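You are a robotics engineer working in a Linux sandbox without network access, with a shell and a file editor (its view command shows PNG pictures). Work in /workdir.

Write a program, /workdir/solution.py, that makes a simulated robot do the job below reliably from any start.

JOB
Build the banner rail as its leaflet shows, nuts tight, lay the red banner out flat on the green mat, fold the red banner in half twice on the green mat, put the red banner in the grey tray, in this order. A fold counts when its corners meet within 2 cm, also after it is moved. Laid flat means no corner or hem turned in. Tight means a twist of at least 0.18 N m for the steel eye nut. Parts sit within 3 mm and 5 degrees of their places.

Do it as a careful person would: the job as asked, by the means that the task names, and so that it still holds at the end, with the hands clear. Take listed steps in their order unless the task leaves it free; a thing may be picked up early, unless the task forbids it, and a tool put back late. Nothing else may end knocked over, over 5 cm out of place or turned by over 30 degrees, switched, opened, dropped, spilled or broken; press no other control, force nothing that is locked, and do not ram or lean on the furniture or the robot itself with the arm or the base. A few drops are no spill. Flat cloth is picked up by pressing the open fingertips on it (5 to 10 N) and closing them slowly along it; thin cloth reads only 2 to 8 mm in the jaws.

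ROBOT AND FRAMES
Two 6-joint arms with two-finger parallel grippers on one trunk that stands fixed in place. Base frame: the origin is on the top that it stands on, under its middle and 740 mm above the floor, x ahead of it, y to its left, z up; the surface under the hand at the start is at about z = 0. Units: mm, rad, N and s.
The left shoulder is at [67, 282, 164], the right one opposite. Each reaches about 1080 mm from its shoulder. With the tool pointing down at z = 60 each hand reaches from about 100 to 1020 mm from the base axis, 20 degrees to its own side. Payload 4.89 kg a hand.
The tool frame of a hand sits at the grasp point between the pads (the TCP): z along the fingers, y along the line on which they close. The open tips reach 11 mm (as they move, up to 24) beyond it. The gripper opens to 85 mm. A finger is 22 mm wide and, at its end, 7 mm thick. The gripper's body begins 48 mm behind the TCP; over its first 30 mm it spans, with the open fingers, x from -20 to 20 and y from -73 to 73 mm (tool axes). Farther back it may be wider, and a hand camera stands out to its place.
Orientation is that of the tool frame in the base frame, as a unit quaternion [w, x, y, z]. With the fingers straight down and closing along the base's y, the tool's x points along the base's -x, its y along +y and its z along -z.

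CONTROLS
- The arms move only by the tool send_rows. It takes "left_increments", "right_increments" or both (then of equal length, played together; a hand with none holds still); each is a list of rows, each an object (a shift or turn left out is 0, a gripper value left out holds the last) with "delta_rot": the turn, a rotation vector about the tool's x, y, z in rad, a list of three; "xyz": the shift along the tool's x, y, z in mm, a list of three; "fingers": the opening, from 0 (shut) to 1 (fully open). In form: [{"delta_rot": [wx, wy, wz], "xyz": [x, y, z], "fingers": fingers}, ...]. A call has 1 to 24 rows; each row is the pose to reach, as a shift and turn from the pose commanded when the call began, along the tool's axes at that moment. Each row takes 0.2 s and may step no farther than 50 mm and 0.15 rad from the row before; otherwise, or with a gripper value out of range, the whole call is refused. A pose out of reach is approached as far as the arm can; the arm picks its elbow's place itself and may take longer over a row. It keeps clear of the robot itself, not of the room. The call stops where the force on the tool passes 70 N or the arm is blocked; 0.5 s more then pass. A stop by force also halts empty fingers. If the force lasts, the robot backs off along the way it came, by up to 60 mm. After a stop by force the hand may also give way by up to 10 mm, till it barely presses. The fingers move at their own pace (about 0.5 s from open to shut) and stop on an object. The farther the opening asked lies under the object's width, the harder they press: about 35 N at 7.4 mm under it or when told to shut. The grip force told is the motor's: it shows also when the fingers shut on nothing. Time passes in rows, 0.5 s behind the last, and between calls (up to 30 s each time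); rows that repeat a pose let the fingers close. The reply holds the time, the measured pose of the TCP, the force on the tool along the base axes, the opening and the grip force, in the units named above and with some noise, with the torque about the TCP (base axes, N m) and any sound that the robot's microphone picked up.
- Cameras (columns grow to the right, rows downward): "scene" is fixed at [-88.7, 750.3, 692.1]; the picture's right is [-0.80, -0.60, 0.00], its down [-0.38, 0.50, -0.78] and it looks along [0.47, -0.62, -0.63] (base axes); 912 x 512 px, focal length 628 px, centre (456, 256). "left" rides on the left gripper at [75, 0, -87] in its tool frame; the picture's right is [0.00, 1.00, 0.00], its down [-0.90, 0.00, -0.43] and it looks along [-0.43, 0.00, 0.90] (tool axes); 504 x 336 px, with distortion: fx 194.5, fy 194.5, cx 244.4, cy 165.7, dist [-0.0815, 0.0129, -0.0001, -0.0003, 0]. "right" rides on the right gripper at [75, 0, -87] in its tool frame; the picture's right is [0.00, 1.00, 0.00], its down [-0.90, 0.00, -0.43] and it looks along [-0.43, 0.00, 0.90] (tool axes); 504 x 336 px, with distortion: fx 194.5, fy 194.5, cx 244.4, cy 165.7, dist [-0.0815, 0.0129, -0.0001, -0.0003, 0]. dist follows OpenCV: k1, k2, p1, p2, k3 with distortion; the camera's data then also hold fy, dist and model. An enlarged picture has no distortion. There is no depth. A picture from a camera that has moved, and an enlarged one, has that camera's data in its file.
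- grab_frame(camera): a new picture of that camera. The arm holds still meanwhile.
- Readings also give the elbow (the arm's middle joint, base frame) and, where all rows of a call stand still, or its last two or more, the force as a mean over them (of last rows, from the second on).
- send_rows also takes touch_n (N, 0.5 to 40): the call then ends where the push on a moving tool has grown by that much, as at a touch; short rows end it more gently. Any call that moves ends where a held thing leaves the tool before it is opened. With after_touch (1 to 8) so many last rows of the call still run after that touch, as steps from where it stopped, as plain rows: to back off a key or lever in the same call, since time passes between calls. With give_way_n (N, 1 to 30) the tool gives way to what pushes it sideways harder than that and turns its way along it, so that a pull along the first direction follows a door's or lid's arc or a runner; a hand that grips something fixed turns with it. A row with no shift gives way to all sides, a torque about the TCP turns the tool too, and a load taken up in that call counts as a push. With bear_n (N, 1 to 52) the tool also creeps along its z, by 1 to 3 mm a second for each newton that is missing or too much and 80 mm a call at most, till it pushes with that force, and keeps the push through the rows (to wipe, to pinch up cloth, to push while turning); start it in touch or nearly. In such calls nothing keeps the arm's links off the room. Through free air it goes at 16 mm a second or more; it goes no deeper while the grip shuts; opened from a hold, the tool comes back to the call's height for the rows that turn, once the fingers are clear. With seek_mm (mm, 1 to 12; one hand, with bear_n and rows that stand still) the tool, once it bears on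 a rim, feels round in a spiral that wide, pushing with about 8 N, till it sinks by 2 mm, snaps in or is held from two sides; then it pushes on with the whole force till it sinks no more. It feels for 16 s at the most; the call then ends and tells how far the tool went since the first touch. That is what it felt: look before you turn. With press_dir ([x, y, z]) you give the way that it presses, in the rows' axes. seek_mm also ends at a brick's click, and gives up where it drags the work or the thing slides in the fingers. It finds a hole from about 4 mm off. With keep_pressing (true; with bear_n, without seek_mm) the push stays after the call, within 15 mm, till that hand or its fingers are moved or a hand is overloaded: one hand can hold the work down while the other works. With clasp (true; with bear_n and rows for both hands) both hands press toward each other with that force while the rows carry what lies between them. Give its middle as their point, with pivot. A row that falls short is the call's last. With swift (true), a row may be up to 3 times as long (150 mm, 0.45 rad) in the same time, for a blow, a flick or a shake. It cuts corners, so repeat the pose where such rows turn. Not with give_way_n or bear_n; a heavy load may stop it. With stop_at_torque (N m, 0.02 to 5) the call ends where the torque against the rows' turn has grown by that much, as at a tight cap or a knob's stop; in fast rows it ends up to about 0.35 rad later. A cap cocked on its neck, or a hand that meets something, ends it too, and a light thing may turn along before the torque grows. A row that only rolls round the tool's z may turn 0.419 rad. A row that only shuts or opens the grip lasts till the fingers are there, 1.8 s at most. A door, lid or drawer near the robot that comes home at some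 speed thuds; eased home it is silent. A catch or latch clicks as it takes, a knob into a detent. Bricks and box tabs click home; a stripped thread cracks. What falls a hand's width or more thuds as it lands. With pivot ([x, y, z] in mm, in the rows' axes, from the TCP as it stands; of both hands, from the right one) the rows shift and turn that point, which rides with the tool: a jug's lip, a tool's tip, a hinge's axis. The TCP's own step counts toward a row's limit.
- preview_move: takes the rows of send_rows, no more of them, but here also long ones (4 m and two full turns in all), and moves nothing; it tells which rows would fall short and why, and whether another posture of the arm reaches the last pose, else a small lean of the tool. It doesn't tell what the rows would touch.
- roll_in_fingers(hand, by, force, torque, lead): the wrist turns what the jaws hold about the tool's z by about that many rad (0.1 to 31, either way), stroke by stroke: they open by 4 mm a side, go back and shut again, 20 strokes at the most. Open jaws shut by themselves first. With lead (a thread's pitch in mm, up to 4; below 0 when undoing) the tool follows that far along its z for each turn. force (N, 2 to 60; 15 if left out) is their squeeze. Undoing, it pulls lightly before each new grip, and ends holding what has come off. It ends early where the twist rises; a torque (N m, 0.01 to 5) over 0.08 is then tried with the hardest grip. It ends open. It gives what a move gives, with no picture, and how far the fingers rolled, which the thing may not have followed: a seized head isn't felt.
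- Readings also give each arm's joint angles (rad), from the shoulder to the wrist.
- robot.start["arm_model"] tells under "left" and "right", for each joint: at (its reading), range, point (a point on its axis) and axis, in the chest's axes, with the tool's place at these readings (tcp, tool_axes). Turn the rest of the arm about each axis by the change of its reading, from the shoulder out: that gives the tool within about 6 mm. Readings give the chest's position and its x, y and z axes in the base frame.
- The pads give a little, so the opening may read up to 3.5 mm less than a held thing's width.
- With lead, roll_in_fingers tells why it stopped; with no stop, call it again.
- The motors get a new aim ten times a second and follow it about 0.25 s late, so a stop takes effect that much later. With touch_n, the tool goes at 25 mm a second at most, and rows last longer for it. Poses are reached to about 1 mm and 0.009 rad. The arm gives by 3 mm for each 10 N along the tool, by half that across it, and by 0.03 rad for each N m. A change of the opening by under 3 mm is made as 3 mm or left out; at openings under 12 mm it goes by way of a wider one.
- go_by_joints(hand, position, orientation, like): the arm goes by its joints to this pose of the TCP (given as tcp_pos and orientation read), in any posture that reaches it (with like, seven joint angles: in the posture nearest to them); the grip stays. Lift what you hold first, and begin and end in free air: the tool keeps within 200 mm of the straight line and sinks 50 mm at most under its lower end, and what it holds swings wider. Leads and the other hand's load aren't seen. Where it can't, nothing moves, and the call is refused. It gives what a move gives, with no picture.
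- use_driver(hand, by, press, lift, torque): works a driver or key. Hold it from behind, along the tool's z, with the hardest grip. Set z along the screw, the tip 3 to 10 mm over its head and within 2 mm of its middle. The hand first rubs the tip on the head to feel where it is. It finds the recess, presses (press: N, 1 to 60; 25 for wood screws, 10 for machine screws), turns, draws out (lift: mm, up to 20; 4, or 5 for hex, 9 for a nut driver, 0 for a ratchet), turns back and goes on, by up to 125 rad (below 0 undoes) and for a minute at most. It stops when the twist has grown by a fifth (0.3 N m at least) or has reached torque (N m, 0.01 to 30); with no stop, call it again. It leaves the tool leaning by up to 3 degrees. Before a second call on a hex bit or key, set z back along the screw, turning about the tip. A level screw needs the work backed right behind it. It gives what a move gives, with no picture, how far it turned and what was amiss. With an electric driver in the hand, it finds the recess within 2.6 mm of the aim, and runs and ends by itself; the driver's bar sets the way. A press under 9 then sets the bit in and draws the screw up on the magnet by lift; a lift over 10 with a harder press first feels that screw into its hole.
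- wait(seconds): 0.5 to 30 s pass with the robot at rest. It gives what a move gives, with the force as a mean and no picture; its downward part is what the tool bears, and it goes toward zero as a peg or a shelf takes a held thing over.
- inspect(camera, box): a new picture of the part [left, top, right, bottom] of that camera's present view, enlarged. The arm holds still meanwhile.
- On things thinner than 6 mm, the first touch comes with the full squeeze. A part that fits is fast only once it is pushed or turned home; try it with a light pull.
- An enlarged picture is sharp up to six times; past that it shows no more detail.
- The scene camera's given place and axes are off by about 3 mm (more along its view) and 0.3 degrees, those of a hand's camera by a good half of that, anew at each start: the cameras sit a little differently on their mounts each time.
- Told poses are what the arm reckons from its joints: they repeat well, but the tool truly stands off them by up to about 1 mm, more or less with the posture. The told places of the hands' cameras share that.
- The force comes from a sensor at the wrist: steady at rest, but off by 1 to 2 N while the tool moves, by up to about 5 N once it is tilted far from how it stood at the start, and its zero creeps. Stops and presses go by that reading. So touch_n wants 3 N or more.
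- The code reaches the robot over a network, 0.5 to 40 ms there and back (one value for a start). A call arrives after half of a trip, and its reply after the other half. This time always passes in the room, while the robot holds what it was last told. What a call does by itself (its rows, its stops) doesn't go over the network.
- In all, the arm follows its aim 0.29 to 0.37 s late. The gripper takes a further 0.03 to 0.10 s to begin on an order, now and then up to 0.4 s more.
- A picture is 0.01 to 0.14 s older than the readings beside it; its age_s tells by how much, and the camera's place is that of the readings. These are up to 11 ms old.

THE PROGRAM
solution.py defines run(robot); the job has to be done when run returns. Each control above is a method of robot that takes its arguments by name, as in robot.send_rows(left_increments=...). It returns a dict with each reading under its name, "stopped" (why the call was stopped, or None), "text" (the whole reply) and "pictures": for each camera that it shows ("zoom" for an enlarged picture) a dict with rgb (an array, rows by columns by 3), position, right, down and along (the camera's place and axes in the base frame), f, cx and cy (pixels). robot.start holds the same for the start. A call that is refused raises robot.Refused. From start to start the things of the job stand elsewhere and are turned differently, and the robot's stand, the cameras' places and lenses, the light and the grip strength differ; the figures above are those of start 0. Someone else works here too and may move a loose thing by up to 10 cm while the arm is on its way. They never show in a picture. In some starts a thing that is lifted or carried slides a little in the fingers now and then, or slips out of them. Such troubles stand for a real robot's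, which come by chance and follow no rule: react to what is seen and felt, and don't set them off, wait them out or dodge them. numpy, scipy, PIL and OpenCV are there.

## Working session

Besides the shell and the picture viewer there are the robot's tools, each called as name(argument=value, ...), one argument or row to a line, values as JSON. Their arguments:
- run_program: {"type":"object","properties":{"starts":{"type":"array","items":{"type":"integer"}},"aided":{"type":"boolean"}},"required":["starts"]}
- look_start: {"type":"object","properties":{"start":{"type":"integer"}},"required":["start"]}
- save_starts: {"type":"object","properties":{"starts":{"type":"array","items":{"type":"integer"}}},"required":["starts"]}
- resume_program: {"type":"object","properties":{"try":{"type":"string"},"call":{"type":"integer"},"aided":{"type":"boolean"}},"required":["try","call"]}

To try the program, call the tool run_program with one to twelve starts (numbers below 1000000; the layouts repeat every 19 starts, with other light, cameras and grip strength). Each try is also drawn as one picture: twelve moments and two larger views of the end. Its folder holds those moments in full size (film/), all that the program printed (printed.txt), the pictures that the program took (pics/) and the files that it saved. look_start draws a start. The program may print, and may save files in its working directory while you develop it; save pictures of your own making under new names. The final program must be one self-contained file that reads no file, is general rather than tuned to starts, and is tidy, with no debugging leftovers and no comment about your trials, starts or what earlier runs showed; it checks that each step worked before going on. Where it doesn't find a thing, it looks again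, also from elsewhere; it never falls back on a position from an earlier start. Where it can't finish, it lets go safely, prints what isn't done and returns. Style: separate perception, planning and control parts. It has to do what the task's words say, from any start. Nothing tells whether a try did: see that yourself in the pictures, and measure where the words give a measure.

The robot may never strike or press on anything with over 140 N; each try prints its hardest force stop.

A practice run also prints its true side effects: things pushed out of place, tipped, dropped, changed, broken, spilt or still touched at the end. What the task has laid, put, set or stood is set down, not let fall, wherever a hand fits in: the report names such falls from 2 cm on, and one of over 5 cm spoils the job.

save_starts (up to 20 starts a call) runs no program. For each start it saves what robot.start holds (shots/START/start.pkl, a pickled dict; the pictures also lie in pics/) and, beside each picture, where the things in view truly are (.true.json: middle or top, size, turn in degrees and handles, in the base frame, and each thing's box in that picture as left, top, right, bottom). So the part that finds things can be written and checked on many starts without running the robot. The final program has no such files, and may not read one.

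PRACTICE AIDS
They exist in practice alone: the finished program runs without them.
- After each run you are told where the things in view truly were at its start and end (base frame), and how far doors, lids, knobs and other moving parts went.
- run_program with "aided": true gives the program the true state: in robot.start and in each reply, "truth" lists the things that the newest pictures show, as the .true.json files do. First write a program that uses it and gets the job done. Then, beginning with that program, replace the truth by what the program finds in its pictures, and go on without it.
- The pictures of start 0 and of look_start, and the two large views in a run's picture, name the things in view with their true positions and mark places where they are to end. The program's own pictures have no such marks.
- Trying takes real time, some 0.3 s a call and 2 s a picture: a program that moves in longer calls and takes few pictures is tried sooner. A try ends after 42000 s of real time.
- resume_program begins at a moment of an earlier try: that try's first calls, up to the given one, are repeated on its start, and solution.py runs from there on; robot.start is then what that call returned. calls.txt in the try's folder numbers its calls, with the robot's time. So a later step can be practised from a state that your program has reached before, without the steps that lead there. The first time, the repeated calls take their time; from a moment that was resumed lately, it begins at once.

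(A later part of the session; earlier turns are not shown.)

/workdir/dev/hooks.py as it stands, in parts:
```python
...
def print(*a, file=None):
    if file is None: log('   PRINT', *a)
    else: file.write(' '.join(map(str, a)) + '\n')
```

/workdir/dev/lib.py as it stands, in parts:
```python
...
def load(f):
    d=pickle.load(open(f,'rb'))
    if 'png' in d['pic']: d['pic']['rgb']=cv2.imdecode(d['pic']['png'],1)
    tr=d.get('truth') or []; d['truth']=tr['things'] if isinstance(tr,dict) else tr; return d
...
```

```bash
cd /workdir && cat src/60_rail.py
```

```text
# ======================================================================================
# Control: handling the parts of the kit
# ======================================================================================

LEFT_PARK = (at_height(ARM_BASE["left"] + 480 * direction(2.25), 350), tool(2.25))
RIGHT_STANDBY = (vec(380, -330, 300), tool(0))
OVERVIEW = (vec(345, 0, 440), tool(0))
# Poses from which the table is searched, each with the areas (middle, half size) enlarged from there.
SEARCHES = (
    ((vec(450, 170, 360), tool(0)), ((380, 350, 105, 210), (560, 350, 105, 210), (430, -30, 160, 200))),
    ((vec(230, 170, 360), tool(math.pi, -0.15)), ((210, 350, 105, 210), (30, 300, 105, 200), (140, -30, 160, 200))),
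    ((vec(330, 260, 300), tool(math.pi / 2, -0.15)), ((160, 400, 180, 130), (480, 400, 180, 130), (330, 200, 250, 100))),
    ((vec(400, -300, 360), tool(0)), ((380, -300, 170, 250), (380, -600, 170, 150))),
)


class Bench:
    """Finds, takes and sets down the parts of the kit, and keeps the idle arm out of the way."""

    def __init__(self, arms, eyes, scene):
        self.arms, self.eyes, self.scene = arms, eyes, scene
        self.held = None

    def clear_for(self, hand):
        idle = other(hand)
        pose = LEFT_PARK if idle == "left" else RIGHT_STANDBY
        if norm(self.arms.position(idle) - pose[0]) > 30:
            self.arms.travel({idle: pose}, 200)

    def reach(self, hand, position, axes, clearance=140.0, **options):
        self.arms.travel({hand: (position, axes)}, clearance, **options)

    def overview(self):
        for shift in (vec(0, 0, 0), vec(40, -120, 30), vec(-40, 60, 30)):
            self.arms.travel({"left": LEFT_PARK, "right": (OVERVIEW[0] + shift, OVERVIEW[1])},
                             340 if self.scene.mat is None else 200)
            view = self.eyes.whole("right")
            mat = find_mat([view])
            if mat:
                self.scene.overview, self.scene.mat = view, mat
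                self.scene.leaflet = self.arms.leaflet = find_leaflet(view, mat)
                return
        raise Failed("the green mat was not found")

    def search(self, enough, strip_is_loose=False):
        """Looks over the table, pose by pose, until enough() holds."""
        scene, views = self.scene, []
        self.clear_for("right")
        scene.parts = []
        for pose, areas in SEARCHES:
            self.arms.travel({"right": pose}, 200)
            new = [(self.eyes.area("right", vec(x, y), vec(dx, dy)), vec(x, y), vec(dx, dy)) for x, y, dx, dy in areas]
            views += [view for view, _, _ in new]
            if strip_is_loose:
                scene.rail = find_bar(views, RAIL_TOP, RAIL_SIZE, True) or scene.rail
                strip = find_bar(views, STRIP_THICKNESS, STRIP_SIZE, False)
                scene.strip = strip and Sighting(strip.xy, strip.angle, 1.0, "strip", scene.floor_at(strip.xy))
            covered = [Box(box.xy, box.angle, box.size + 14) for box in scene.covered()]
            for view, centre, half in new:
                for xy in find_specks(view, centre, half + 25, covered, scene.posts):
                    if all(norm(xy - part.xy) > 25 for part in scene.parts):
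                        part = fit_part(self.eyes.spot("right", at_height(xy, 10), 40), xy, scene.floor_at(xy))
                        if part and scene.rail_is_clear_of(part):
                            scene.note(part)
            if len(views) > 3 * strip_is_loose and enough():
                return True
        return False

    def calibrate(self):
        """Measures how the right camera sits on its hand, by turning it over the mat's grid."""
        for _ in range(2):
            spot, pictures = at_height(self.scene.free_spot((60, 60)).xy, MAT_TOP), []
            for roll, height, aside in ((-2.3, 80, 0), (-0.75, 45, 0), (0.8, 80, 0), (2.35, 45, 0), (2.35, 170, 60)):
                yaw = arm_heading("right", spot) + roll
                self.reach("right", spot + at_height(direction(yaw) * aside, height), tool(yaw), 0 if pictures else 200)
                pictures.append(self.eyes.spot("right", spot, 30).picture)
            mount, disagreement = calibrate_mount(pictures, spot)
            if disagreement < 0.8:
                self.eyes.mount["right"] = mount
                return
            self.overview()

    def look_down(self, point, radius):
        """A picture from close above with the right hand, which leans where it cannot stand upright."""
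        self.clear_for("right")
        yaw = heading(point[:2] - ARM_BASE["right"])
        for yaw, pitch in ((0.0, 0.0), (yaw, -0.3), (yaw, -0.6)):
            axes = tool(yaw, pitch)
            position = point + at_height(direction(yaw) * 20, 0) - 75 * axes[:, 2]
            if reach_margin("right", position, axes) > 5 and norm(position[:2] - ARM_BASE["left"]) > 190:
                break
        self.reach("right", position, axes, 120)
        return self.eyes.spot("right", point, radius)

    def choose_grasp(self, part):
        for grasp in grasp_options(part, self.scene)[:60]:
            route = self.arms.route(grasp.hand, (grasp.hover, grasp.axes), 140.0)
            self.clear_for(grasp.hand)
            if self.arms.can_follow(grasp.hand, route[1:] + [(grasp.position, grasp.axes)]):
                return grasp
        self.scene.forget(part.xy)
        raise Mishap(f"no hand reaches the {part.kind}")

    def check_from_hover(self, grasp):
        """The part as seen from above the grasp."""
        part = grasp.part
        view = self.eyes.spot(grasp.hand, at_height(part.xy, part.floor + 10), 38)
        if part.kind == "strip":
            seen = fit_outline(view, strip_sides(part.floor), part.xy, 6, part.angle + vec(-0.03, 0, 0.03))
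            aside = abs((seen.xy - part.xy) @ across(direction(part.angle)))
            seen = part if seen.score > 0.3 and aside < (1.5 if grasp.is_plain() else 6) else None
        else:
            self.scene.forget(part.xy)
            seen = fit_part(view, part.xy, part.floor)
            if seen:
                self.scene.note(seen)
        if seen is None:
            self.scene.parts = []
            raise Mishap(f"the {part.kind} is no longer where it was seen")
        return seen

    def take(self, part):
        """Grips and lifts a part; returns the grasp."""
        for _ in range(3):
            grasp = self.choose_grasp(part)
            self.reach(grasp.hand, grasp.hover, grasp.axes, opening=grasp.hold.opening)
            seen = self.check_from_hover(grasp)
            if seen.kind == part.kind and norm(seen.xy - part.xy) < 10 and (
                    part.kind == "flat spacer" or abs(math.sin(seen.angle - part.angle)) < 0.35):
                return self.grip(grasp.renewed(seen))
            part = seen
        raise Mishap(f"the {part.kind} looks different at each look")

    def grip(self, grasp):
        arms, hand = self.arms, grasp.hand
        arms.move(hand, grasp.position - 36 * grasp.axes[:, 2], grasp.axes)
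        arms.move(hand, grasp.position, grasp.axes, touch_n=8)
        if norm(arms.position(hand) - grasp.position) < 3:
            arms.move(hand, opening=0)
            if self.holds(grasp):
                grasp.position, grasp.axes = arms.position(hand), arms.axes(hand)
                self.held = grasp
                self.scene.forget(grasp.part.xy)
                arms.move(hand, grasp.position + 8 * UP - 25 * grasp.axes[:, 2], step=20)
                self.expect_held()
                return grasp
        self.scene.missed.append(grasp)
        self.let_go(hand, grasp.hold.opening + 4)
        raise Mishap(f"the fingers missed the {grasp.part.kind}")

    def holds(self, grasp):
        return -3.6 < self.arms.width(grasp.hand) - grasp.hold.width < 1.5

    def expect_held(self):
        if not self.holds(self.held):
            raise Mishap(f"the {self.held.part.kind} slipped")

    def lower(self, hand, position, touch_n=5.0):
        """Goes straight down to a touch, a little past the position at most; returns how far above it ended."""
        self.arms.move(hand, position - 3 * UP, touch_n=touch_n)
        return self.arms.position(hand)[2] - position[2]

    def let_go(self, hand, opening):
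        self.arms.move(hand, opening=opening)
        self.arms.shift(hand, -50 * self.arms.axes(hand)[:, 2])
        if self.held and self.held.hand == hand:
            self.held = None

    def set_aside(self):
        """Puts the held part on a bare spot of the mat, turned so that the right hand takes it easily."""
        grasp = self.held
        part, hand = grasp.part, grasp.hand
        spot = self.scene.free_spot(STRIP_SIZE + 20 if part.kind == "strip" else (70, 70))
        turns = np.arange(0, 6, math.pi / 3) if part.kind == "flat spacer" else spot.angle - part.angle + vec(0, math.pi)
        poses = []
        for turned in turns:
            axes = turn(UP * turned) @ (leaned(grasp.axes, grasp.towards, -0.9) if part.kind == "tipped spacer" else grasp.axes)
            offset = axes @ grasp.axes.T @ (grasp.position - at_height(part.xy, part.floor + 7))
            position = at_height(spot.xy, MAT_TOP + 7) + offset
            cramped = max(0.0, 30 - reach_margin(hand, position, axes))
            poses.append((abs(wrist_roll(hand, position, axes)) + cramped, turned, position, axes))
        _, turned, position, axes = min(poses, key=lambda pose: pose[0])
        self.clear_for(hand)
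        self.reach(hand, position + 16 * UP, axes, 130 if self.scene.posts else 95, step=60)
        self.expect_held()
        self.lower(hand, position - 5 * UP, 4.0)
        placed = Sighting(spot.xy, part.angle + turned, 1.0, part.kind.replace("tipped", "flat"), MAT_TOP)
        if part.kind == "strip":
            self.scene.strip = placed
        else:
            self.scene.note(placed)
        self.let_go(hand, grasp.hold.opening + 6)

    def stand_up(self):
        """Hands a lying nut to the left hand, which holds it by its eye and stands it on the mat."""
        arms, grasp, part = self.arms, self.held, self.held.part
        foot, axis, _ = part_frame(part.kind, part.xy, part.angle, part.floor)
        eye_in_hand = grasp.axes.T @ (foot + EYE_HEIGHT * axis - grasp.position) * (1, 0, 1)
        axis_in_hand = unit(grasp.axes.T @ axis * (1, 0, 1))
        spot = self.scene.free_spot((70, 70)).xy
        side = 1 if axis_in_hand[0] < 0 else -1
        giving = tool(side * math.pi / 2, -side * 0.93)
        axis = giving @ axis_in_hand
        taking = np.c_[-1 * vec(1, 0, 0), np.cross(axis, vec(1, 0, 0)), -axis]
        meeting = at_height(spot, 150)
        self.reach("right", meeting - giving @ eye_in_hand, giving, 140, step=70)
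        self.expect_held()
        arms.travel({"left": (meeting + 75 * axis, taking)}, 300, opening=26)
        arms.move("left", arms.position("right") + arms.axes("right") @ eye_in_hand + 16 * axis, taking, step=25)
        arms.move("left", opening=0)
        taken = Grasp(Sighting(spot, 0.0, 1.0, "standing nut", MAT_TOP), HOLDS["standing nut"][0], "left", 0.0)
        if not self.holds(taken):
            self.let_go("left", 30)
            raise Mishap("the left hand missed the nut's eye")
        self.let_go("right", 40)
        self.held = taken
        arms.move("right", at_height(spot + vec(0, -260), 220), tool(side * math.pi / 2, -side * 0.3), step=70, swing=0.2)
        arms.move("left", taken.position + 12 * UP, taken.axes, step=35)
        self.expect_held()
        self.lower("left", taken.position - 10 * UP, 4.0)
        self.scene.note(taken.part)
        self.let_go("left", 26)

    def recover(self):
        """After a mishap: sets down what is still held, and forgets places that may have changed."""
        arms, grasp = self.arms, self.held
        if grasp and self.holds(grasp):
            try:
                self.set_aside()
            except Mishap:
                self.lower(grasp.hand, at_height(arms.position(grasp.hand), 26), 4.0)
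        if self.held:
            self.let_go(grasp.hand, grasp.hold.opening + 6)
            self.scene.parts = []


# ======================================================================================
# Control: building the rail
# ======================================================================================

STRIP_TOP = RAIL_TOP + STRIP_THICKNESS
WRIST_RANGE = 2.85
THREAD_OVERRUN = 0.28  # the thread takes whole half turns and this much more; the eyes end along the rail
THREAD_PITCH, SNUG_TORQUE, TIGHT_TORQUE = 1.0, 0.13, 0.33


class RailBuilder:
    """Puts the strip, the spacers and the eye nuts on the rail's studs, as the leaflet shows."""

    def __init__(self, arms, eyes, scene, bench):
        self.arms, self.eyes, self.scene, self.bench = arms, eyes, scene, bench
        self.studs, self.home = [], []

    def build(self):
        self.find_kit()
        self.bench.calibrate()
        self.achieve(self.fit_strip, "the strip is not on the rail")
        for index in range(2):
            self.achieve(lambda: self.fit_spacer(index), "a spacer is not on its stud")
        for index in range(2):
            self.achieve(lambda: self.fit_nut(index), "an eye nut is not tight")

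    def achieve(self, step, complaint):
        """Repeats a step until it ends without a mishap."""
        for _ in range(8):
            try:
                return step()
            except Mishap as mishap:
                print("trying again:", mishap)
                self.bench.recover()
        raise Failed(complaint)

    def find_kit(self):
        if not self.bench.search(lambda: self.scene.rail and self.scene.strip, strip_is_loose=True):
            raise Failed("the rail and its strip were not both found")

    def look_at_stud(self, xy, foot):
        """Where the stud near xy stands, and whether the strip and a spacer are on it."""
        view = self.bench.look_down(at_height(xy, STUD_TOP - 10), 32)
        seen = fit_outline(view, stud(foot), xy, 9, blur=0.6)
        if seen.score < 0.25:
            raise Mishap("a stud was not seen")
        _, bar = shade_round(view, at_height(seen.xy + 22 * unit(self.scene.rail.xy - xy), STRIP_TOP), 4.0)
        return seen.xy, bar < 0.22, is_white(view, Sighting(seen.xy, 0.0, 1.0, "flat spacer", STRIP_TOP))

    def measure_rail(self, foot):
        """Measures both studs; tells whether the strip lies on them."""
        looks = [self.look_at_stud(self.scene.rail.point(s * STUD_OFFSET), foot) for s in (-1, 1)]
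        span = looks[1][0] - looks[0][0]
        if abs(norm(span) - 2 * STUD_OFFSET) > 2:
            raise Mishap("the studs were not seen clearly")
        self.studs = [look[0] for look in looks]
        self.home = self.home or list(self.studs)
        self.scene.rail = Box(np.mean(self.studs, 0), heading(span), RAIL_SIZE)
        return all(look[1] for look in looks)

    def measure_strip(self):
        strip, holes = self.scene.strip, []
        for angle in (strip.angle, strip.angle + math.pi):
            hole = at_height(strip.xy + STUD_OFFSET * direction(angle), strip.floor + STRIP_THICKNESS)
            view = self.bench.look_down(hole, 43)
            holes.append(fit_outline(view, strip_end(strip.floor), hole[:2], 9, angle + vec(-0.04, 0, 0.04), 0.6))
        span = holes[0].xy - holes[1].xy
        if min(hole.score for hole in holes) < 0.25 or abs(norm(span) - 2 * STUD_OFFSET) > 2.5:
            raise Mishap("the strip's holes were not seen")
        return Sighting((holes[0].xy + holes[1].xy) / 2, heading(span), 1.0, "strip", strip.floor)

    def fit_strip(self):
        bench, scene = self.bench, self.scene
        try:
            if not bench.choose_grasp(scene.strip).is_plain():
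                bench.take(scene.strip)
                bench.set_aside()
            self.measure_rail(RAIL_TOP)
            grasp = bench.take(self.measure_strip())
            self.thread_on(scene.rail.xy, RAIL_TOP, wrap(scene.rail.angle - grasp.part.angle, math.pi))
            bench.let_go("right", grasp.hold.opening)
            if not self.measure_rail(STRIP_TOP):
                raise Mishap("the strip is not seen on the rail")
        except Mishap:
            bench.recover()
            self.find_kit()
            raise
        scene.strip = None

    def thread_on(self, xy, seat, turned):
        """Lowers the held part, turned by this angle, over the studs until its underside is at the seat."""
        arms, bench, grasp = self.arms, self.bench, self.bench.held
        offset = grasp.axes.T @ (at_height(grasp.part.xy, grasp.part.floor) - grasp.position) * (1, 0, 1)
        axes = turn(UP * turned) @ grasp.axes
        seated = at_height(xy, seat) - axes @ offset
        above = seated + (STUD_TOP + 3 - seat) * UP
        bench.reach("right", above + 8 * UP, axes, above[2] + (40 if self.scene.posts else 15), step=60)
        arms.move("right", above, axes, step=12)
        bench.expect_held()
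        if bench.lower("right", seated) > 1.3 and bench.holds(grasp):
            arms.roll("right", 0, 1, bear_n=8, seek_mm=3)
        if not bench.holds(grasp) or not -4 < arms.position("right")[2] - seated[2] < 2.2:
            arms.move("right", at_height(arms.position("right"), above[2] + 10), step=15)
            raise Mishap(f"the {grasp.part.kind} did not go on")

    def fetch(self, kind, lying):
        """Gets a part of this kind into the right hand, upright; returns the grasp."""
        bench, scene = self.bench, self.scene

        def wanted():
            return [part for part in scene.parts if part.kind in (kind, lying)]

        for _ in range(4):
            if not wanted() and not bench.search(wanted):
                raise Failed(f"no {kind.split()[1]} was found")
            grasp = bench.take(min(wanted(), key=lambda part: norm(part.xy - scene.mat.xy) - 1000 * (part.kind == kind)))
            if grasp.is_plain() and grasp.part.kind == kind:
                return grasp
            if grasp.is_plain() and grasp.part.kind == "lying nut":
                bench.stand_up()
            else:
                bench.set_aside()
        raise Mishap(f"no {kind} is in the hand")

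    def fit_spacer(self, index):
        grasp = self.fetch("flat spacer", "tipped spacer")
        self.thread_on(self.studs[index], STRIP_TOP, -grasp.yaw)
        self.bench.let_go("right", grasp.hold.opening)
        self.studs[index], _, has_spacer = self.look_at_stud(self.studs[index], STRIP_TOP + SPACER_HEIGHT)
        if not has_spacer:
            raise Mishap("the spacer is not seen on its stud")

    def fit_nut(self, index):
        seat = STRIP_TOP + SPACER_HEIGHT
        if self.scene.posts:
            self.studs[index] = self.look_at_stud(self.studs[index], seat)[0]
        grasp = self.fetch("standing nut", "lying nut")
        wound = arm_heading("right", at_height(self.studs[index], 90)) + WRIST_RANGE
        yaw = wound - (wound - self.scene.rail.angle - THREAD_OVERRUN) % math.pi
        self.thread_on(self.studs[index], STUD_TOP - 2.2, yaw - grasp.yaw)
        self.screw_down(self.home[index])
        self.scene.posts.append(at_height(self.home[index], seat + EYE_HEIGHT + EYE_RADIUS + EYE_WIRE))

    def screw_down(self, home):
        """Starts the thread under a light push, then turns the nut half a turn at a time until it is tight."""
        arms = self.arms
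        arms.roll("right", 0, 1, bear_n=6)
        height, turned = arms.position("right")[2], WRIST_RANGE - arms.joints("right")[-1]
        arms.roll("right", turned, 0.39, bear_n=6)
        for _ in range(18):
            if not self.regrip(home, height - THREAD_PITCH * turned / (2 * math.pi)):
                break
            rest, start = arms.state["right_ft_torque"][2], arms.joints("right")[-1]
            snug = arms.roll("right", math.pi, 0.4, bear_n=4, stop_at_torque=SNUG_TORQUE)["stopped"]
            if snug and self.tighten(rest):
                self.bench.let_go("right", 40)
                if turned < 3 * 2 * math.pi:
                    raise Failed("an eye nut jammed before it was down")
                return
            turned += arms.joints("right")[-1] - start
        self.bench.let_go("right", 40)
        raise Mishap("the nut did not come tight")

    def regrip(self, xy, height):
        """Lets the nut's eye go, turns back by half a turn and takes it again."""
        position, axes = at_height(xy, height), leveled(self.arms.aim["right"][1])
        stages = [(position, axes, None), (None, None, 40)]
        stages += [(None, axes @ turn(UP * -math.pi * k / 2)) for k in (1, 2)] + [(None, None, 0)]
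        self.arms.follow([{"right": stage} for stage in stages], swing=0.42)
        return self.bench.holds(self.bench.held)

    def tighten(self, rest):
        """Turns on slowly; tells whether the full twist was reached before the wrist ran out of room."""
        arms = self.arms
        while arms.joints("right")[-1] < 2.9:
            twist = arms.state["right_ft_torque"][2] - rest
            if twist < -0.06:
                arms.roll("right", 0.07, 0.04)
            elif twist > TIGHT_TORQUE - 0.04 or arms.roll("right", min(0.7, 3.0 - arms.joints("right")[-1]), 0.03,
                                                         stop_at_torque=TIGHT_TORQUE - twist)["stopped"]:
                return True
        return False
```

```bash
cd /workdir && ls runs | awk -F_ '{print $1}' | uniq -c | tr '\n' ' ' && ls shots | head -30 | tr '\n' ' ' && ls runs/012_start0 | head -40 | tr '\n' ' ' && cat dev/lib.py dev/tc1.py dev/pk.py dev/c4.py dev/c5.py && cat src/22_shapes.py | head -30
```

```text
      1 002       1 003       3 004       6 005      12 006       1 007       1 008       4 009       1 010       1 011      10 012       4 013       8 014       1 015       7 016       1 017       1 018       1 019       1 020       1 021 0 1 10 11 12 13 14 15 16 17 18 2 3 4 5 6 7 8 9 import glob,pickle,sys,os,time,json
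src=''.join(open(f).read() for f in sorted(glob.glob('/workdir/src/*.py')))
exec(compile(src,'src','exec'),globals())
def load(f):
    d=pickle.load(open(f,'rb'))
    if 'png' in d['pic']: d['pic']['rgb']=cv2.imdecode(d['pic']['png'],1)
    tr=d.get('truth') or []; d['truth']=tr['things'] if isinstance(tr,dict) else tr; return d
def tru(d,name): return [t for t in d['truth'] if name in t['name']]
def draw(view,edges,im=None,col=(0,255,0)):
    im=cv2.resize(view.rgb[:,:,::-1],None,fx=2,fy=2,interpolation=cv2.INTER_CUBIC) if im is None else im
    for p in view.project(edges[:,:3]): cv2.circle(im,tuple(int(round(v*2+0.5)) for v in p),1,col,-1)
    return im
def crop(view,im,P,half,size=260):
    c=view.project(P)*2; w=half*view.scale(P)*2
    return cv2.warpAffine(im,np.array([[size/2/w,0,size/2-c[0]*size/2/w],[0,size/2/w,size/2-c[1]*size/2/w]]),(size,size))
def label(im,t):
    for k,l in enumerate(t.split('\n')): cv2.putText(im,l,(3,13+14*k),0,0.42,(0,255,255),1)
    return im
def sheet(ims,cols,out='/workdir/view/a.png'):
    H=max(i.shape[0] for i in ims); W=max(i.shape[1] for i in ims)
    ims=[np.pad(i,((0,H-i.shape[0]),(0,W-i.shape[1]),(0,0))) for i in ims]
    while len(ims)%cols: ims.append(ims[0]*0)
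    cv2.imwrite(out,np.vstack([np.hstack(ims[i:i+cols]) for i in range(0,len(ims),cols)]))
np.set_printoptions(precision=2,suppress=True,linewidth=160)
def alltruth(R):
    T={}
    for f in sorted(glob.glob(R+'/*.pkl')):
        for t in load(f)['truth']: T[(t['name'],tuple(t.get('centre',t.get('top'))))]=t
    return {'truth':list(T.values())}
def rail_of(d): return np.array([t for t in d['truth'] if t['name']=='banner rail'][0]['centre'])
def view_of(d): return View(d['pic'],d['mount'] if d.get('mount') is not None else np.zeros(6))
exec(open('/workdir/dev/lib.py').read())
def matof(d):
    t=tru(d,'green mat')[0]; return Box(t['top'][:2],math.pi/2,MAT_SIZE)
def paint(c,d=None,k=0.7):
    im=c.plan.rgb[:,:,::-1].copy(); P=lambda p:tuple(int(round(v)) for v in c.plan.pixel(p))
    for p in c.outline: cv2.circle(im,P(p),0,(255,255,0),-1)
    for t in c.tips():
        cv2.circle(im,P(t.xy),5,(0,255,0) if t.square else (255,0,255),2); cv2.line(im,P(t.xy),P(t.xy+t.inward*30),(255,255,255),1)
    if d and tru(d,'red banner'):
        for q in tru(d,'red banner')[0]['own_corners']: cv2.drawMarker(im,P(np.array(q[:2])),(0,0,0),cv2.MARKER_CROSS,10,2)
    return im
def upright(im,k=0.8): return cv2.resize(np.ascontiguousarray(im.transpose(1,0,2)[::-1,::-1]),None,fx=k,fy=k,interpolation=cv2.INTER_AREA)
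if __name__=='__main__':
    ims=[]
    for f in sys.argv[2:]:
        d=load(f); mat=matof(d); t0=time.time(); c=find_cloth(view_of(d),mat,mat.xy,vec(200,340))
        if c: ims.append(label(upright(paint(c,d)),f.split('/')[-2][:3]+f.split('start')[1][:-4]+' %.2f %s'%(c.area/BANNER_SIZE.prod(),'cut' if c.cut_off else '')))
    print(time.time()-t0); sheet(ims,int(sys.argv[1]))
import sys,cv2,numpy as np,glob,os,pickle
def sheet(files,cols=3,scale=1.0,out='/workdir/view/a.png'):
    ims=[]
    for f in files:
        if f.endswith('.pkl'):
            d=pickle.load(open(f,'rb')); im=(cv2.imdecode(d['pic']['png'],1) if 'png' in d['pic'] else d['pic']['rgb'])[:,:,::-1].copy()
        else: im=cv2.imread(f)
        im=cv2.resize(im,(int(504*scale),int(504*scale*im.shape[0]/im.shape[1])),interpolation=cv2.INTER_AREA if scale<=1 else cv2.INTER_CUBIC)
        tag=[p for p in f.split('/') if 'start' in p]
        cv2.putText(im,(tag[0].split('start')[1] if tag else '')+' '+os.path.basename(f)[:-4],(4,14),0,0.45,(0,255,255),1)
        ims.append(im)
    H=max(i.shape[0] for i in ims)
    ims=[np.pad(i,((0,H-i.shape[0]),(0,0),(0,0))) for i in ims]
    while len(ims)%cols: ims.append(ims[0]*0)
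    cv2.imwrite(out,np.vstack([np.hstack(ims[i:i+cols]) for i in range(0,len(ims),cols)]))
if __name__=='__main__':
    sheet(sys.argv[3:],int(sys.argv[1]),float(sys.argv[2]))
def go(robot):
    arms=Arms(robot); M=vec(372,-100)
    snap(arms,'right'); C=corners()
    for c in C: zoomat(arms,'right',c,45)
    arms.travel({'right':(vec(520,-500,300),tool(0))},200)
    aimcam(arms,'left',C[1],220,-math.pi/2,-0.7); zoomat(arms,'left',C[1],40)
    aimcam(arms,'left',C[1],220,math.pi,-0.7); zoomat(arms,'left',C[1],40)
    arms.travel({'left':(vec(330,330,330),tool(0))},200)
    aimcam(arms,'right',C[3],220,math.pi/2,-0.7); zoomat(arms,'right',C[3],40)
    aimcam(arms,'right',C[3],220,math.pi,-0.7); zoomat(arms,'right',C[3],40)
    p=C[3][:2]+vec(-6,6)
    arms.travel({'right':(at_height(p,70),tool(0))},100,opening=0); arms.move('right',at_height(p,20),touch_n=4); logc('poked'); arms.shift('right',UP*50); logc('after')
    arms.call('wait',seconds=1); logc('after')
    aimcam(arms,'right',C[3],220,math.pi/2,-0.7); zoomat(arms,'right',C[3],40)
run=guarded(go)
def go(robot):
    arms=Arms(robot); M=vec(372,-100); ex=vec(1,0); ey=vec(0,1)
    snap(arms,'right'); C=corners()
    pinch(arms,{'left':(vec(498-10,119-42),tool(0)),'right':(vec(507-12,-313+42),tool(0))},46,n=3); logc('pinched')
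    d=arms.aim['left'][0][1]-arms.aim['right'][0][1]
    def both(x,z,y=M[1]+10,d=d): return {'left':(vec(M[0]+x,y+d/2,z),),'right':(vec(M[0]+x,y-d/2,z),)}
    arms.follow([both(-20,220,M[1]),both(-110,315)],step=40); logc('hang'); arms.call('grab_frame',camera='scene')
    arms.follow([both(-135,285),both(-70,215),both(30,115),both(115,45),both(125,33)],step=40); logc('laid')
    unpinch(arms,HANDS,50); view(arms,M)
    C=corners()[:,:2]; fl,nl,nr,fr=C; nl=nl+vec(0,18); u=unit(fl+nl-fr-nr); n=-across(u)
    arms.travel({'right':(vec(260,-150,200),tool(0)),'left':(vec(480,60,200),tool(-2.2))},200)
    drape(arms,(fl+fr)/2,(nl+nr)/2,-u,217,110,lean=0.1); view(arms,M)
    C=corners()[:,:2]; A=C.mean(0)+u*5; B=A-u*205
    drape(arms,A,B,n,135,70,lean=0.2,W=56); view(arms,M)
run=guarded(go)

# ======================================================================================
# Perception: the parts of the rail kit
# ======================================================================================

MAT_SIZE, MAT_TOP = vec(560, 340), 3.0
LEAFLET_DEPTH, LEAFLET_SLOPE = 195.0, 1.38
RAIL_SIZE, RAIL_TOP = vec(300, 30), 24.5
STUD_OFFSET, STUD_TOP = 115.0, 51.0
STRIP_SIZE, STRIP_THICKNESS = vec(300, 28), 9.0
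SPACER_RADIUS, SPACER_HEIGHT = 9.0, 10.0
NUT_RADIUS, NUT_BASE_HEIGHT = 11.0, 10.2
EYE_HEIGHT, EYE_RADIUS, EYE_WIRE = 24.4, 11.4, 2.9
NUT_DROOP = math.radians(17)


def stud(foot_z):
    def shape(eye, xy, angle):
        top = at_height(xy, STUD_TOP)
        return np.vstack([cylinder(eye, at_height(xy, foot_z), top - 0.7 * UP, 3.0, gap=0.4),
                          circle(top, UP, 2.2, 0.4)])
    return shape


def strip_end(floor):
    """The end of the strip that angle points to, placed by its hole."""
    def shape(eye, xy, angle):
        hole, along = at_height(xy, floor + STRIP_THICKNESS), at_height(direction(angle), 0)
        side, end = np.cross(UP, along) * STRIP_SIZE[1] / 2, hole + along * (STRIP_SIZE[0] / 2 - STUD_OFFSET)
        return np.vstack([circle(hole, UP, 3.7, 0.4), line(end - side, end + side, 1.0)]ls: cannot access 'runs/012_start0': No such file or directory
```

```bash
cd /workdir && ls runs | grep -E "^012|^016|^014" | tr '\n' ' '; ls runs/016_start0 | head -12 | tr '\n' ' '; ls shots/0 shots/0/pics; python - <<'E'
import json
for s in range(19):
    import glob
    f=glob.glob('/workdir/shots/%d/**/*scene*.true.json'%s,recursive=True)[0]
    d=json.load(open(f)); T=d['things'] if isinstance(d,dict) else d
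    for t in T:
        if t['name']=='red banner':
            print(s,{k:v for k,v in t.items() if k not in('name','box')})
E
```

```text
012_start10 012_start12 012_start13 012_start14 012_start16 012_start2 012_start5 012_start6 012_start7 012_start8 014_start0 014_start10 014_start12 014_start2 014_start3 014_start5 014_start6 014_start8 016_start0 016_start10 016_start12 016_start13 016_start16 016_start6 016_start8 001___init__.pkl 002___init__.pkl 003_overview.pkl 004_search.pkl 005_search.pkl 006_search.pkl 007_search.pkl 008_search.pkl 009_search.pkl 010_search.pkl 011_search.pkl 012_search.pkl shots/0:
pics
start.pkl

shots/0/pics:
000_left.json
000_left.png
000_left.true.json
000_right.json
000_right.png
000_right.true.json
000_scene.json
000_scene.png
000_scene.true.json
0 {'centre': [347.0, -36.0, 23.0], 'corners': [[218.0, -102.0, 4.0], [498.0, -105.0, 4.0], [498.0, -25.0, 15.0], [326.0, 53.0, 6.0]], 'top_z': 63.0, 'own_corners': [[218.0, -102.0, 4.0], [331.0, -54.0, 4.0], [498.0, -105.0, 4.0], [369.0, 24.0, 39.0]], 'lies_open': 0.24}
1 {'centre': [366.0, -69.0, 24.0], 'corners': [[309.0, 8.0, 6.0], [283.0, -182.0, 4.0], [530.0, -93.0, 4.0], [507.0, -28.0, 6.0]], 'top_z': 63.0, 'own_corners': [[283.0, -182.0, 4.0], [388.0, -138.0, 4.0], [530.0, -93.0, 4.0], [363.0, -4.0, 37.0]], 'lies_open': 0.23}
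2 {'centre': [361.0, -112.0, 27.0], 'corners': [[251.0, -169.0, 4.0], [480.0, -174.0, 7.0], [487.0, -111.0, 4.0], [335.0, -19.0, 22.0]], 'top_z': 69.0, 'own_corners': [[287.0, -202.0, 4.0], [369.0, -169.0, 4.0], [480.0, -174.0, 7.0], [373.0, -75.0, 52.0]], 'lies_open': 0.21}
3 {'centre': [312.0, -154.0, 25.0], 'corners': [[257.0, -80.0, 6.0], [256.0, -279.0, 4.0], [473.0, -159.0, 4.0], [435.0, -84.0, 6.0]], 'top_z': 68.0, 'own_corners': [[256.0, -279.0, 4.0], [343.0, -218.0, 4.0], [473.0, -159.0, 4.0], [303.0, -81.0, 16.0]], 'lies_open': 0.25}
4 {'centre': [323.0, -114.0, 22.0], 'corners': [[200.0, -149.0, 18.0], [210.0, -196.0, 20.0], [486.0, -181.0, 4.0], [443.0, -14.0, 10.0]], 'top_z': 76.0, 'own_corners': [[215.0, -198.0, 4.0], [311.0, -188.0, 4.0], [486.0, -181.0, 4.0], [342.0, -17.0, 4.0]], 'lies_open': 0.33}
5 {'centre': [353.0, -125.0, 26.0], 'corners': [[233.0, -179.0, 4.0], [462.0, -229.0, 18.0], [478.0, -158.0, 18.0], [351.0, -26.0, 21.0]], 'top_z': 62.0, 'own_corners': [[233.0, -179.0, 4.0], [344.0, -186.0, 4.0], [462.0, -229.0, 18.0], [304.0, -120.0, 53.0]], 'lies_open': 0.21}
6 {'centre': [347.0, -101.0, 27.0], 'corners': [[226.0, -152.0, 4.0], [480.0, -197.0, 12.0], [479.0, -126.0, 15.0], [326.0, -14.0, 16.0]], 'top_z': 64.0, 'own_corners': [[226.0, -152.0, 4.0], [336.0, -159.0, 4.0], [480.0, -197.0, 12.0], [363.0, -36.0, 52.0]], 'lies_open': 0.23}
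7 {'centre': [330.0, -58.0, 24.0], 'corners': [[238.0, -140.0, 6.0], [346.0, -175.0, 4.0], [492.0, -50.0, 14.0], [287.0, 34.0, 18.0]], 'top_z': 64.0, 'own_corners': [[265.0, -158.0, 4.0], [351.0, -159.0, 4.0], [498.0, -65.0, 10.0], [323.0, 27.0, 30.0]], 'lies_open': 0.23}
8 {'centre': [389.0, -202.0, 25.0], 'corners': [[265.0, -253.0, 4.0], [490.0, -324.0, 4.0], [529.0, -247.0, 10.0], [360.0, -131.0, 11.0]], 'top_z': 71.0, 'own_corners': [[265.0, -253.0, 4.0], [371.0, -257.0, 4.0], [490.0, -324.0, 4.0], [447.0, -146.0, 5.0]], 'lies_open': 0.25}
9 {'centre': [359.0, -37.0, 25.0], 'corners': [[306.0, 48.0, 18.0], [287.0, -141.0, 18.0], [520.0, -39.0, 22.0], [499.0, 26.0, 12.0]], 'top_z': 69.0, 'own_corners': [[294.0, -137.0, 4.0], [380.0, -95.0, 4.0], [520.0, -39.0, 22.0], [330.0, -47.0, 69.0]], 'lies_open': 0.22}
10 {'centre': [320.0, -47.0, 24.0], 'corners': [[226.0, -130.0, 21.0], [256.0, -169.0, 4.0], [461.0, -41.0, 7.0], [373.0, 41.0, 21.0]], 'top_z': 65.0, 'own_corners': [[256.0, -169.0, 4.0], [353.0, -109.0, 8.0], [435.0, -65.0, 4.0], [280.0, 10.0, 51.0]], 'lies_open': 0.22}
11 {'centre': [399.0, -164.0, 27.0], 'corners': [[356.0, -89.0, 21.0], [298.0, -232.0, 8.0], [537.0, -193.0, 4.0], [507.0, -121.0, 41.0]], 'top_z': 75.0, 'own_corners': [[323.0, -252.0, 4.0], [410.0, -221.0, 4.0], [537.0, -193.0, 4.0], [370.0, -95.0, 33.0]], 'lies_open': 0.21}
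12 {'centre': [367.0, -94.0, 25.0], 'corners': [[323.0, -18.0, 7.0], [288.0, -198.0, 4.0], [525.0, -120.0, 6.0], [496.0, -39.0, 13.0]], 'top_z': 65.0, 'own_corners': [[288.0, -198.0, 4.0], [391.0, -157.0, 4.0], [525.0, -120.0, 6.0], [369.0, -22.0, 29.0]], 'lies_open': 0.23}
13 {'centre': [314.0, -169.0, 24.0], 'corners': [[216.0, -249.0, 4.0], [466.0, -239.0, 4.0], [464.0, -153.0, 5.0], [287.0, -73.0, 17.0]], 'top_z': 63.0, 'own_corners': [[216.0, -249.0, 4.0], [309.0, -219.0, 4.0], [466.0, -239.0, 4.0], [333.0, -106.0, 39.0]], 'lies_open': 0.24}
14 {'centre': [326.0, -177.0, 23.0], 'corners': [[211.0, -254.0, 4.0], [479.0, -253.0, 4.0], [445.0, -86.0, 4.0], [326.0, -54.0, 13.0]], 'top_z': 69.0, 'own_corners': [[211.0, -254.0, 4.0], [317.0, -257.0, 4.0], [479.0, -253.0, 4.0], [343.0, -102.0, 4.0]], 'lies_open': 0.31}
15 {'centre': [340.0, -57.0, 23.0], 'corners': [[292.0, 23.0, 16.0], [254.0, -171.0, 4.0], [504.0, -59.0, 4.0], [473.0, 18.0, 13.0]], 'top_z': 66.0, 'own_corners': [[254.0, -171.0, 4.0], [360.0, -141.0, 4.0], [504.0, -59.0, 4.0], [342.0, 12.0, 29.0]], 'lies_open': 0.24}
16 {'centre': [349.0, -110.0, 24.0], 'corners': [[230.0, -148.0, 4.0], [469.0, -217.0, 4.0], [494.0, -154.0, 6.0], [357.0, -14.0, 22.0]], 'top_z': 64.0, 'own_corners': [[230.0, -148.0, 4.0], [325.0, -173.0, 4.0], [469.0, -217.0, 4.0], [399.0, -54.0, 20.0]], 'lies_open': 0.23}
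17 {'centre': [354.0, -109.0, 25.0], 'corners': [[235.0, -165.0, 4.0], [484.0, -204.0, 4.0], [505.0, -121.0, 4.0], [358.0, -12.0, 8.0]], 'top_z': 73.0, 'own_corners': [[235.0, -165.0, 4.0], [343.0, -169.0, 5.0], [484.0, -204.0, 4.0], [401.0, -43.0, 16.0]], 'lies_open': 0.25}
18 {'centre': [447.0, -120.0, 23.0], 'corners': [[352.0, -218.0, 4.0], [458.0, -218.0, 4.0], [573.0, -121.0, 16.0], [443.0, 43.0, 4.0]], 'top_z': 67.0, 'own_corners': [[352.0, -218.0, 4.0], [455.0, -201.0, 4.0], [529.0, -165.0, 4.0], [427.0, 11.0, 4.0]], 'lies_open': 0.28}
```

```bash
cd /workdir && python dev/tc1.py 4 runs/016_start*/003_overview.pkl runs/014_start{2,3,5}/003_overview.pkl 2>&1 | tail -3; sed -n 1,60p runs/016_start0/log.txt | cut -c1-150 | head -12
```

```text
0.0743708610534668
1   pic 001___init__
2   pic 002___init__
3 3.7 overview<go  l(-242.0,793.6,349.5) F(0.7,-1.0,-0.3) T0.02 j-0.29 w85.2 r(345.1,0.2,440.1) F(0.0,0.1,0.1) T-0.01 j0.71 w85.2 
4   pic 003_overview
   = find_mat [box (369.0,-99.0) 90.0 (560.0,340.0)]
   = find_leaflet [box (640.2,210.0) 90.7 (447.9,195.0)]
5 5.3 search<find_kit  r(449.7,170.4,359.9) F(0.2,0.4,-0.4) T0.00 j0.80 w85.2 
6   pic 004_search
7   pic 005_search
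8   pic 006_search
   = find_bar [box (368.8,235.0) 0.0 (300.0,30.0)]
   = find_bar [box (388.2,296.8) 1.5 (300.0,28.0)]
```

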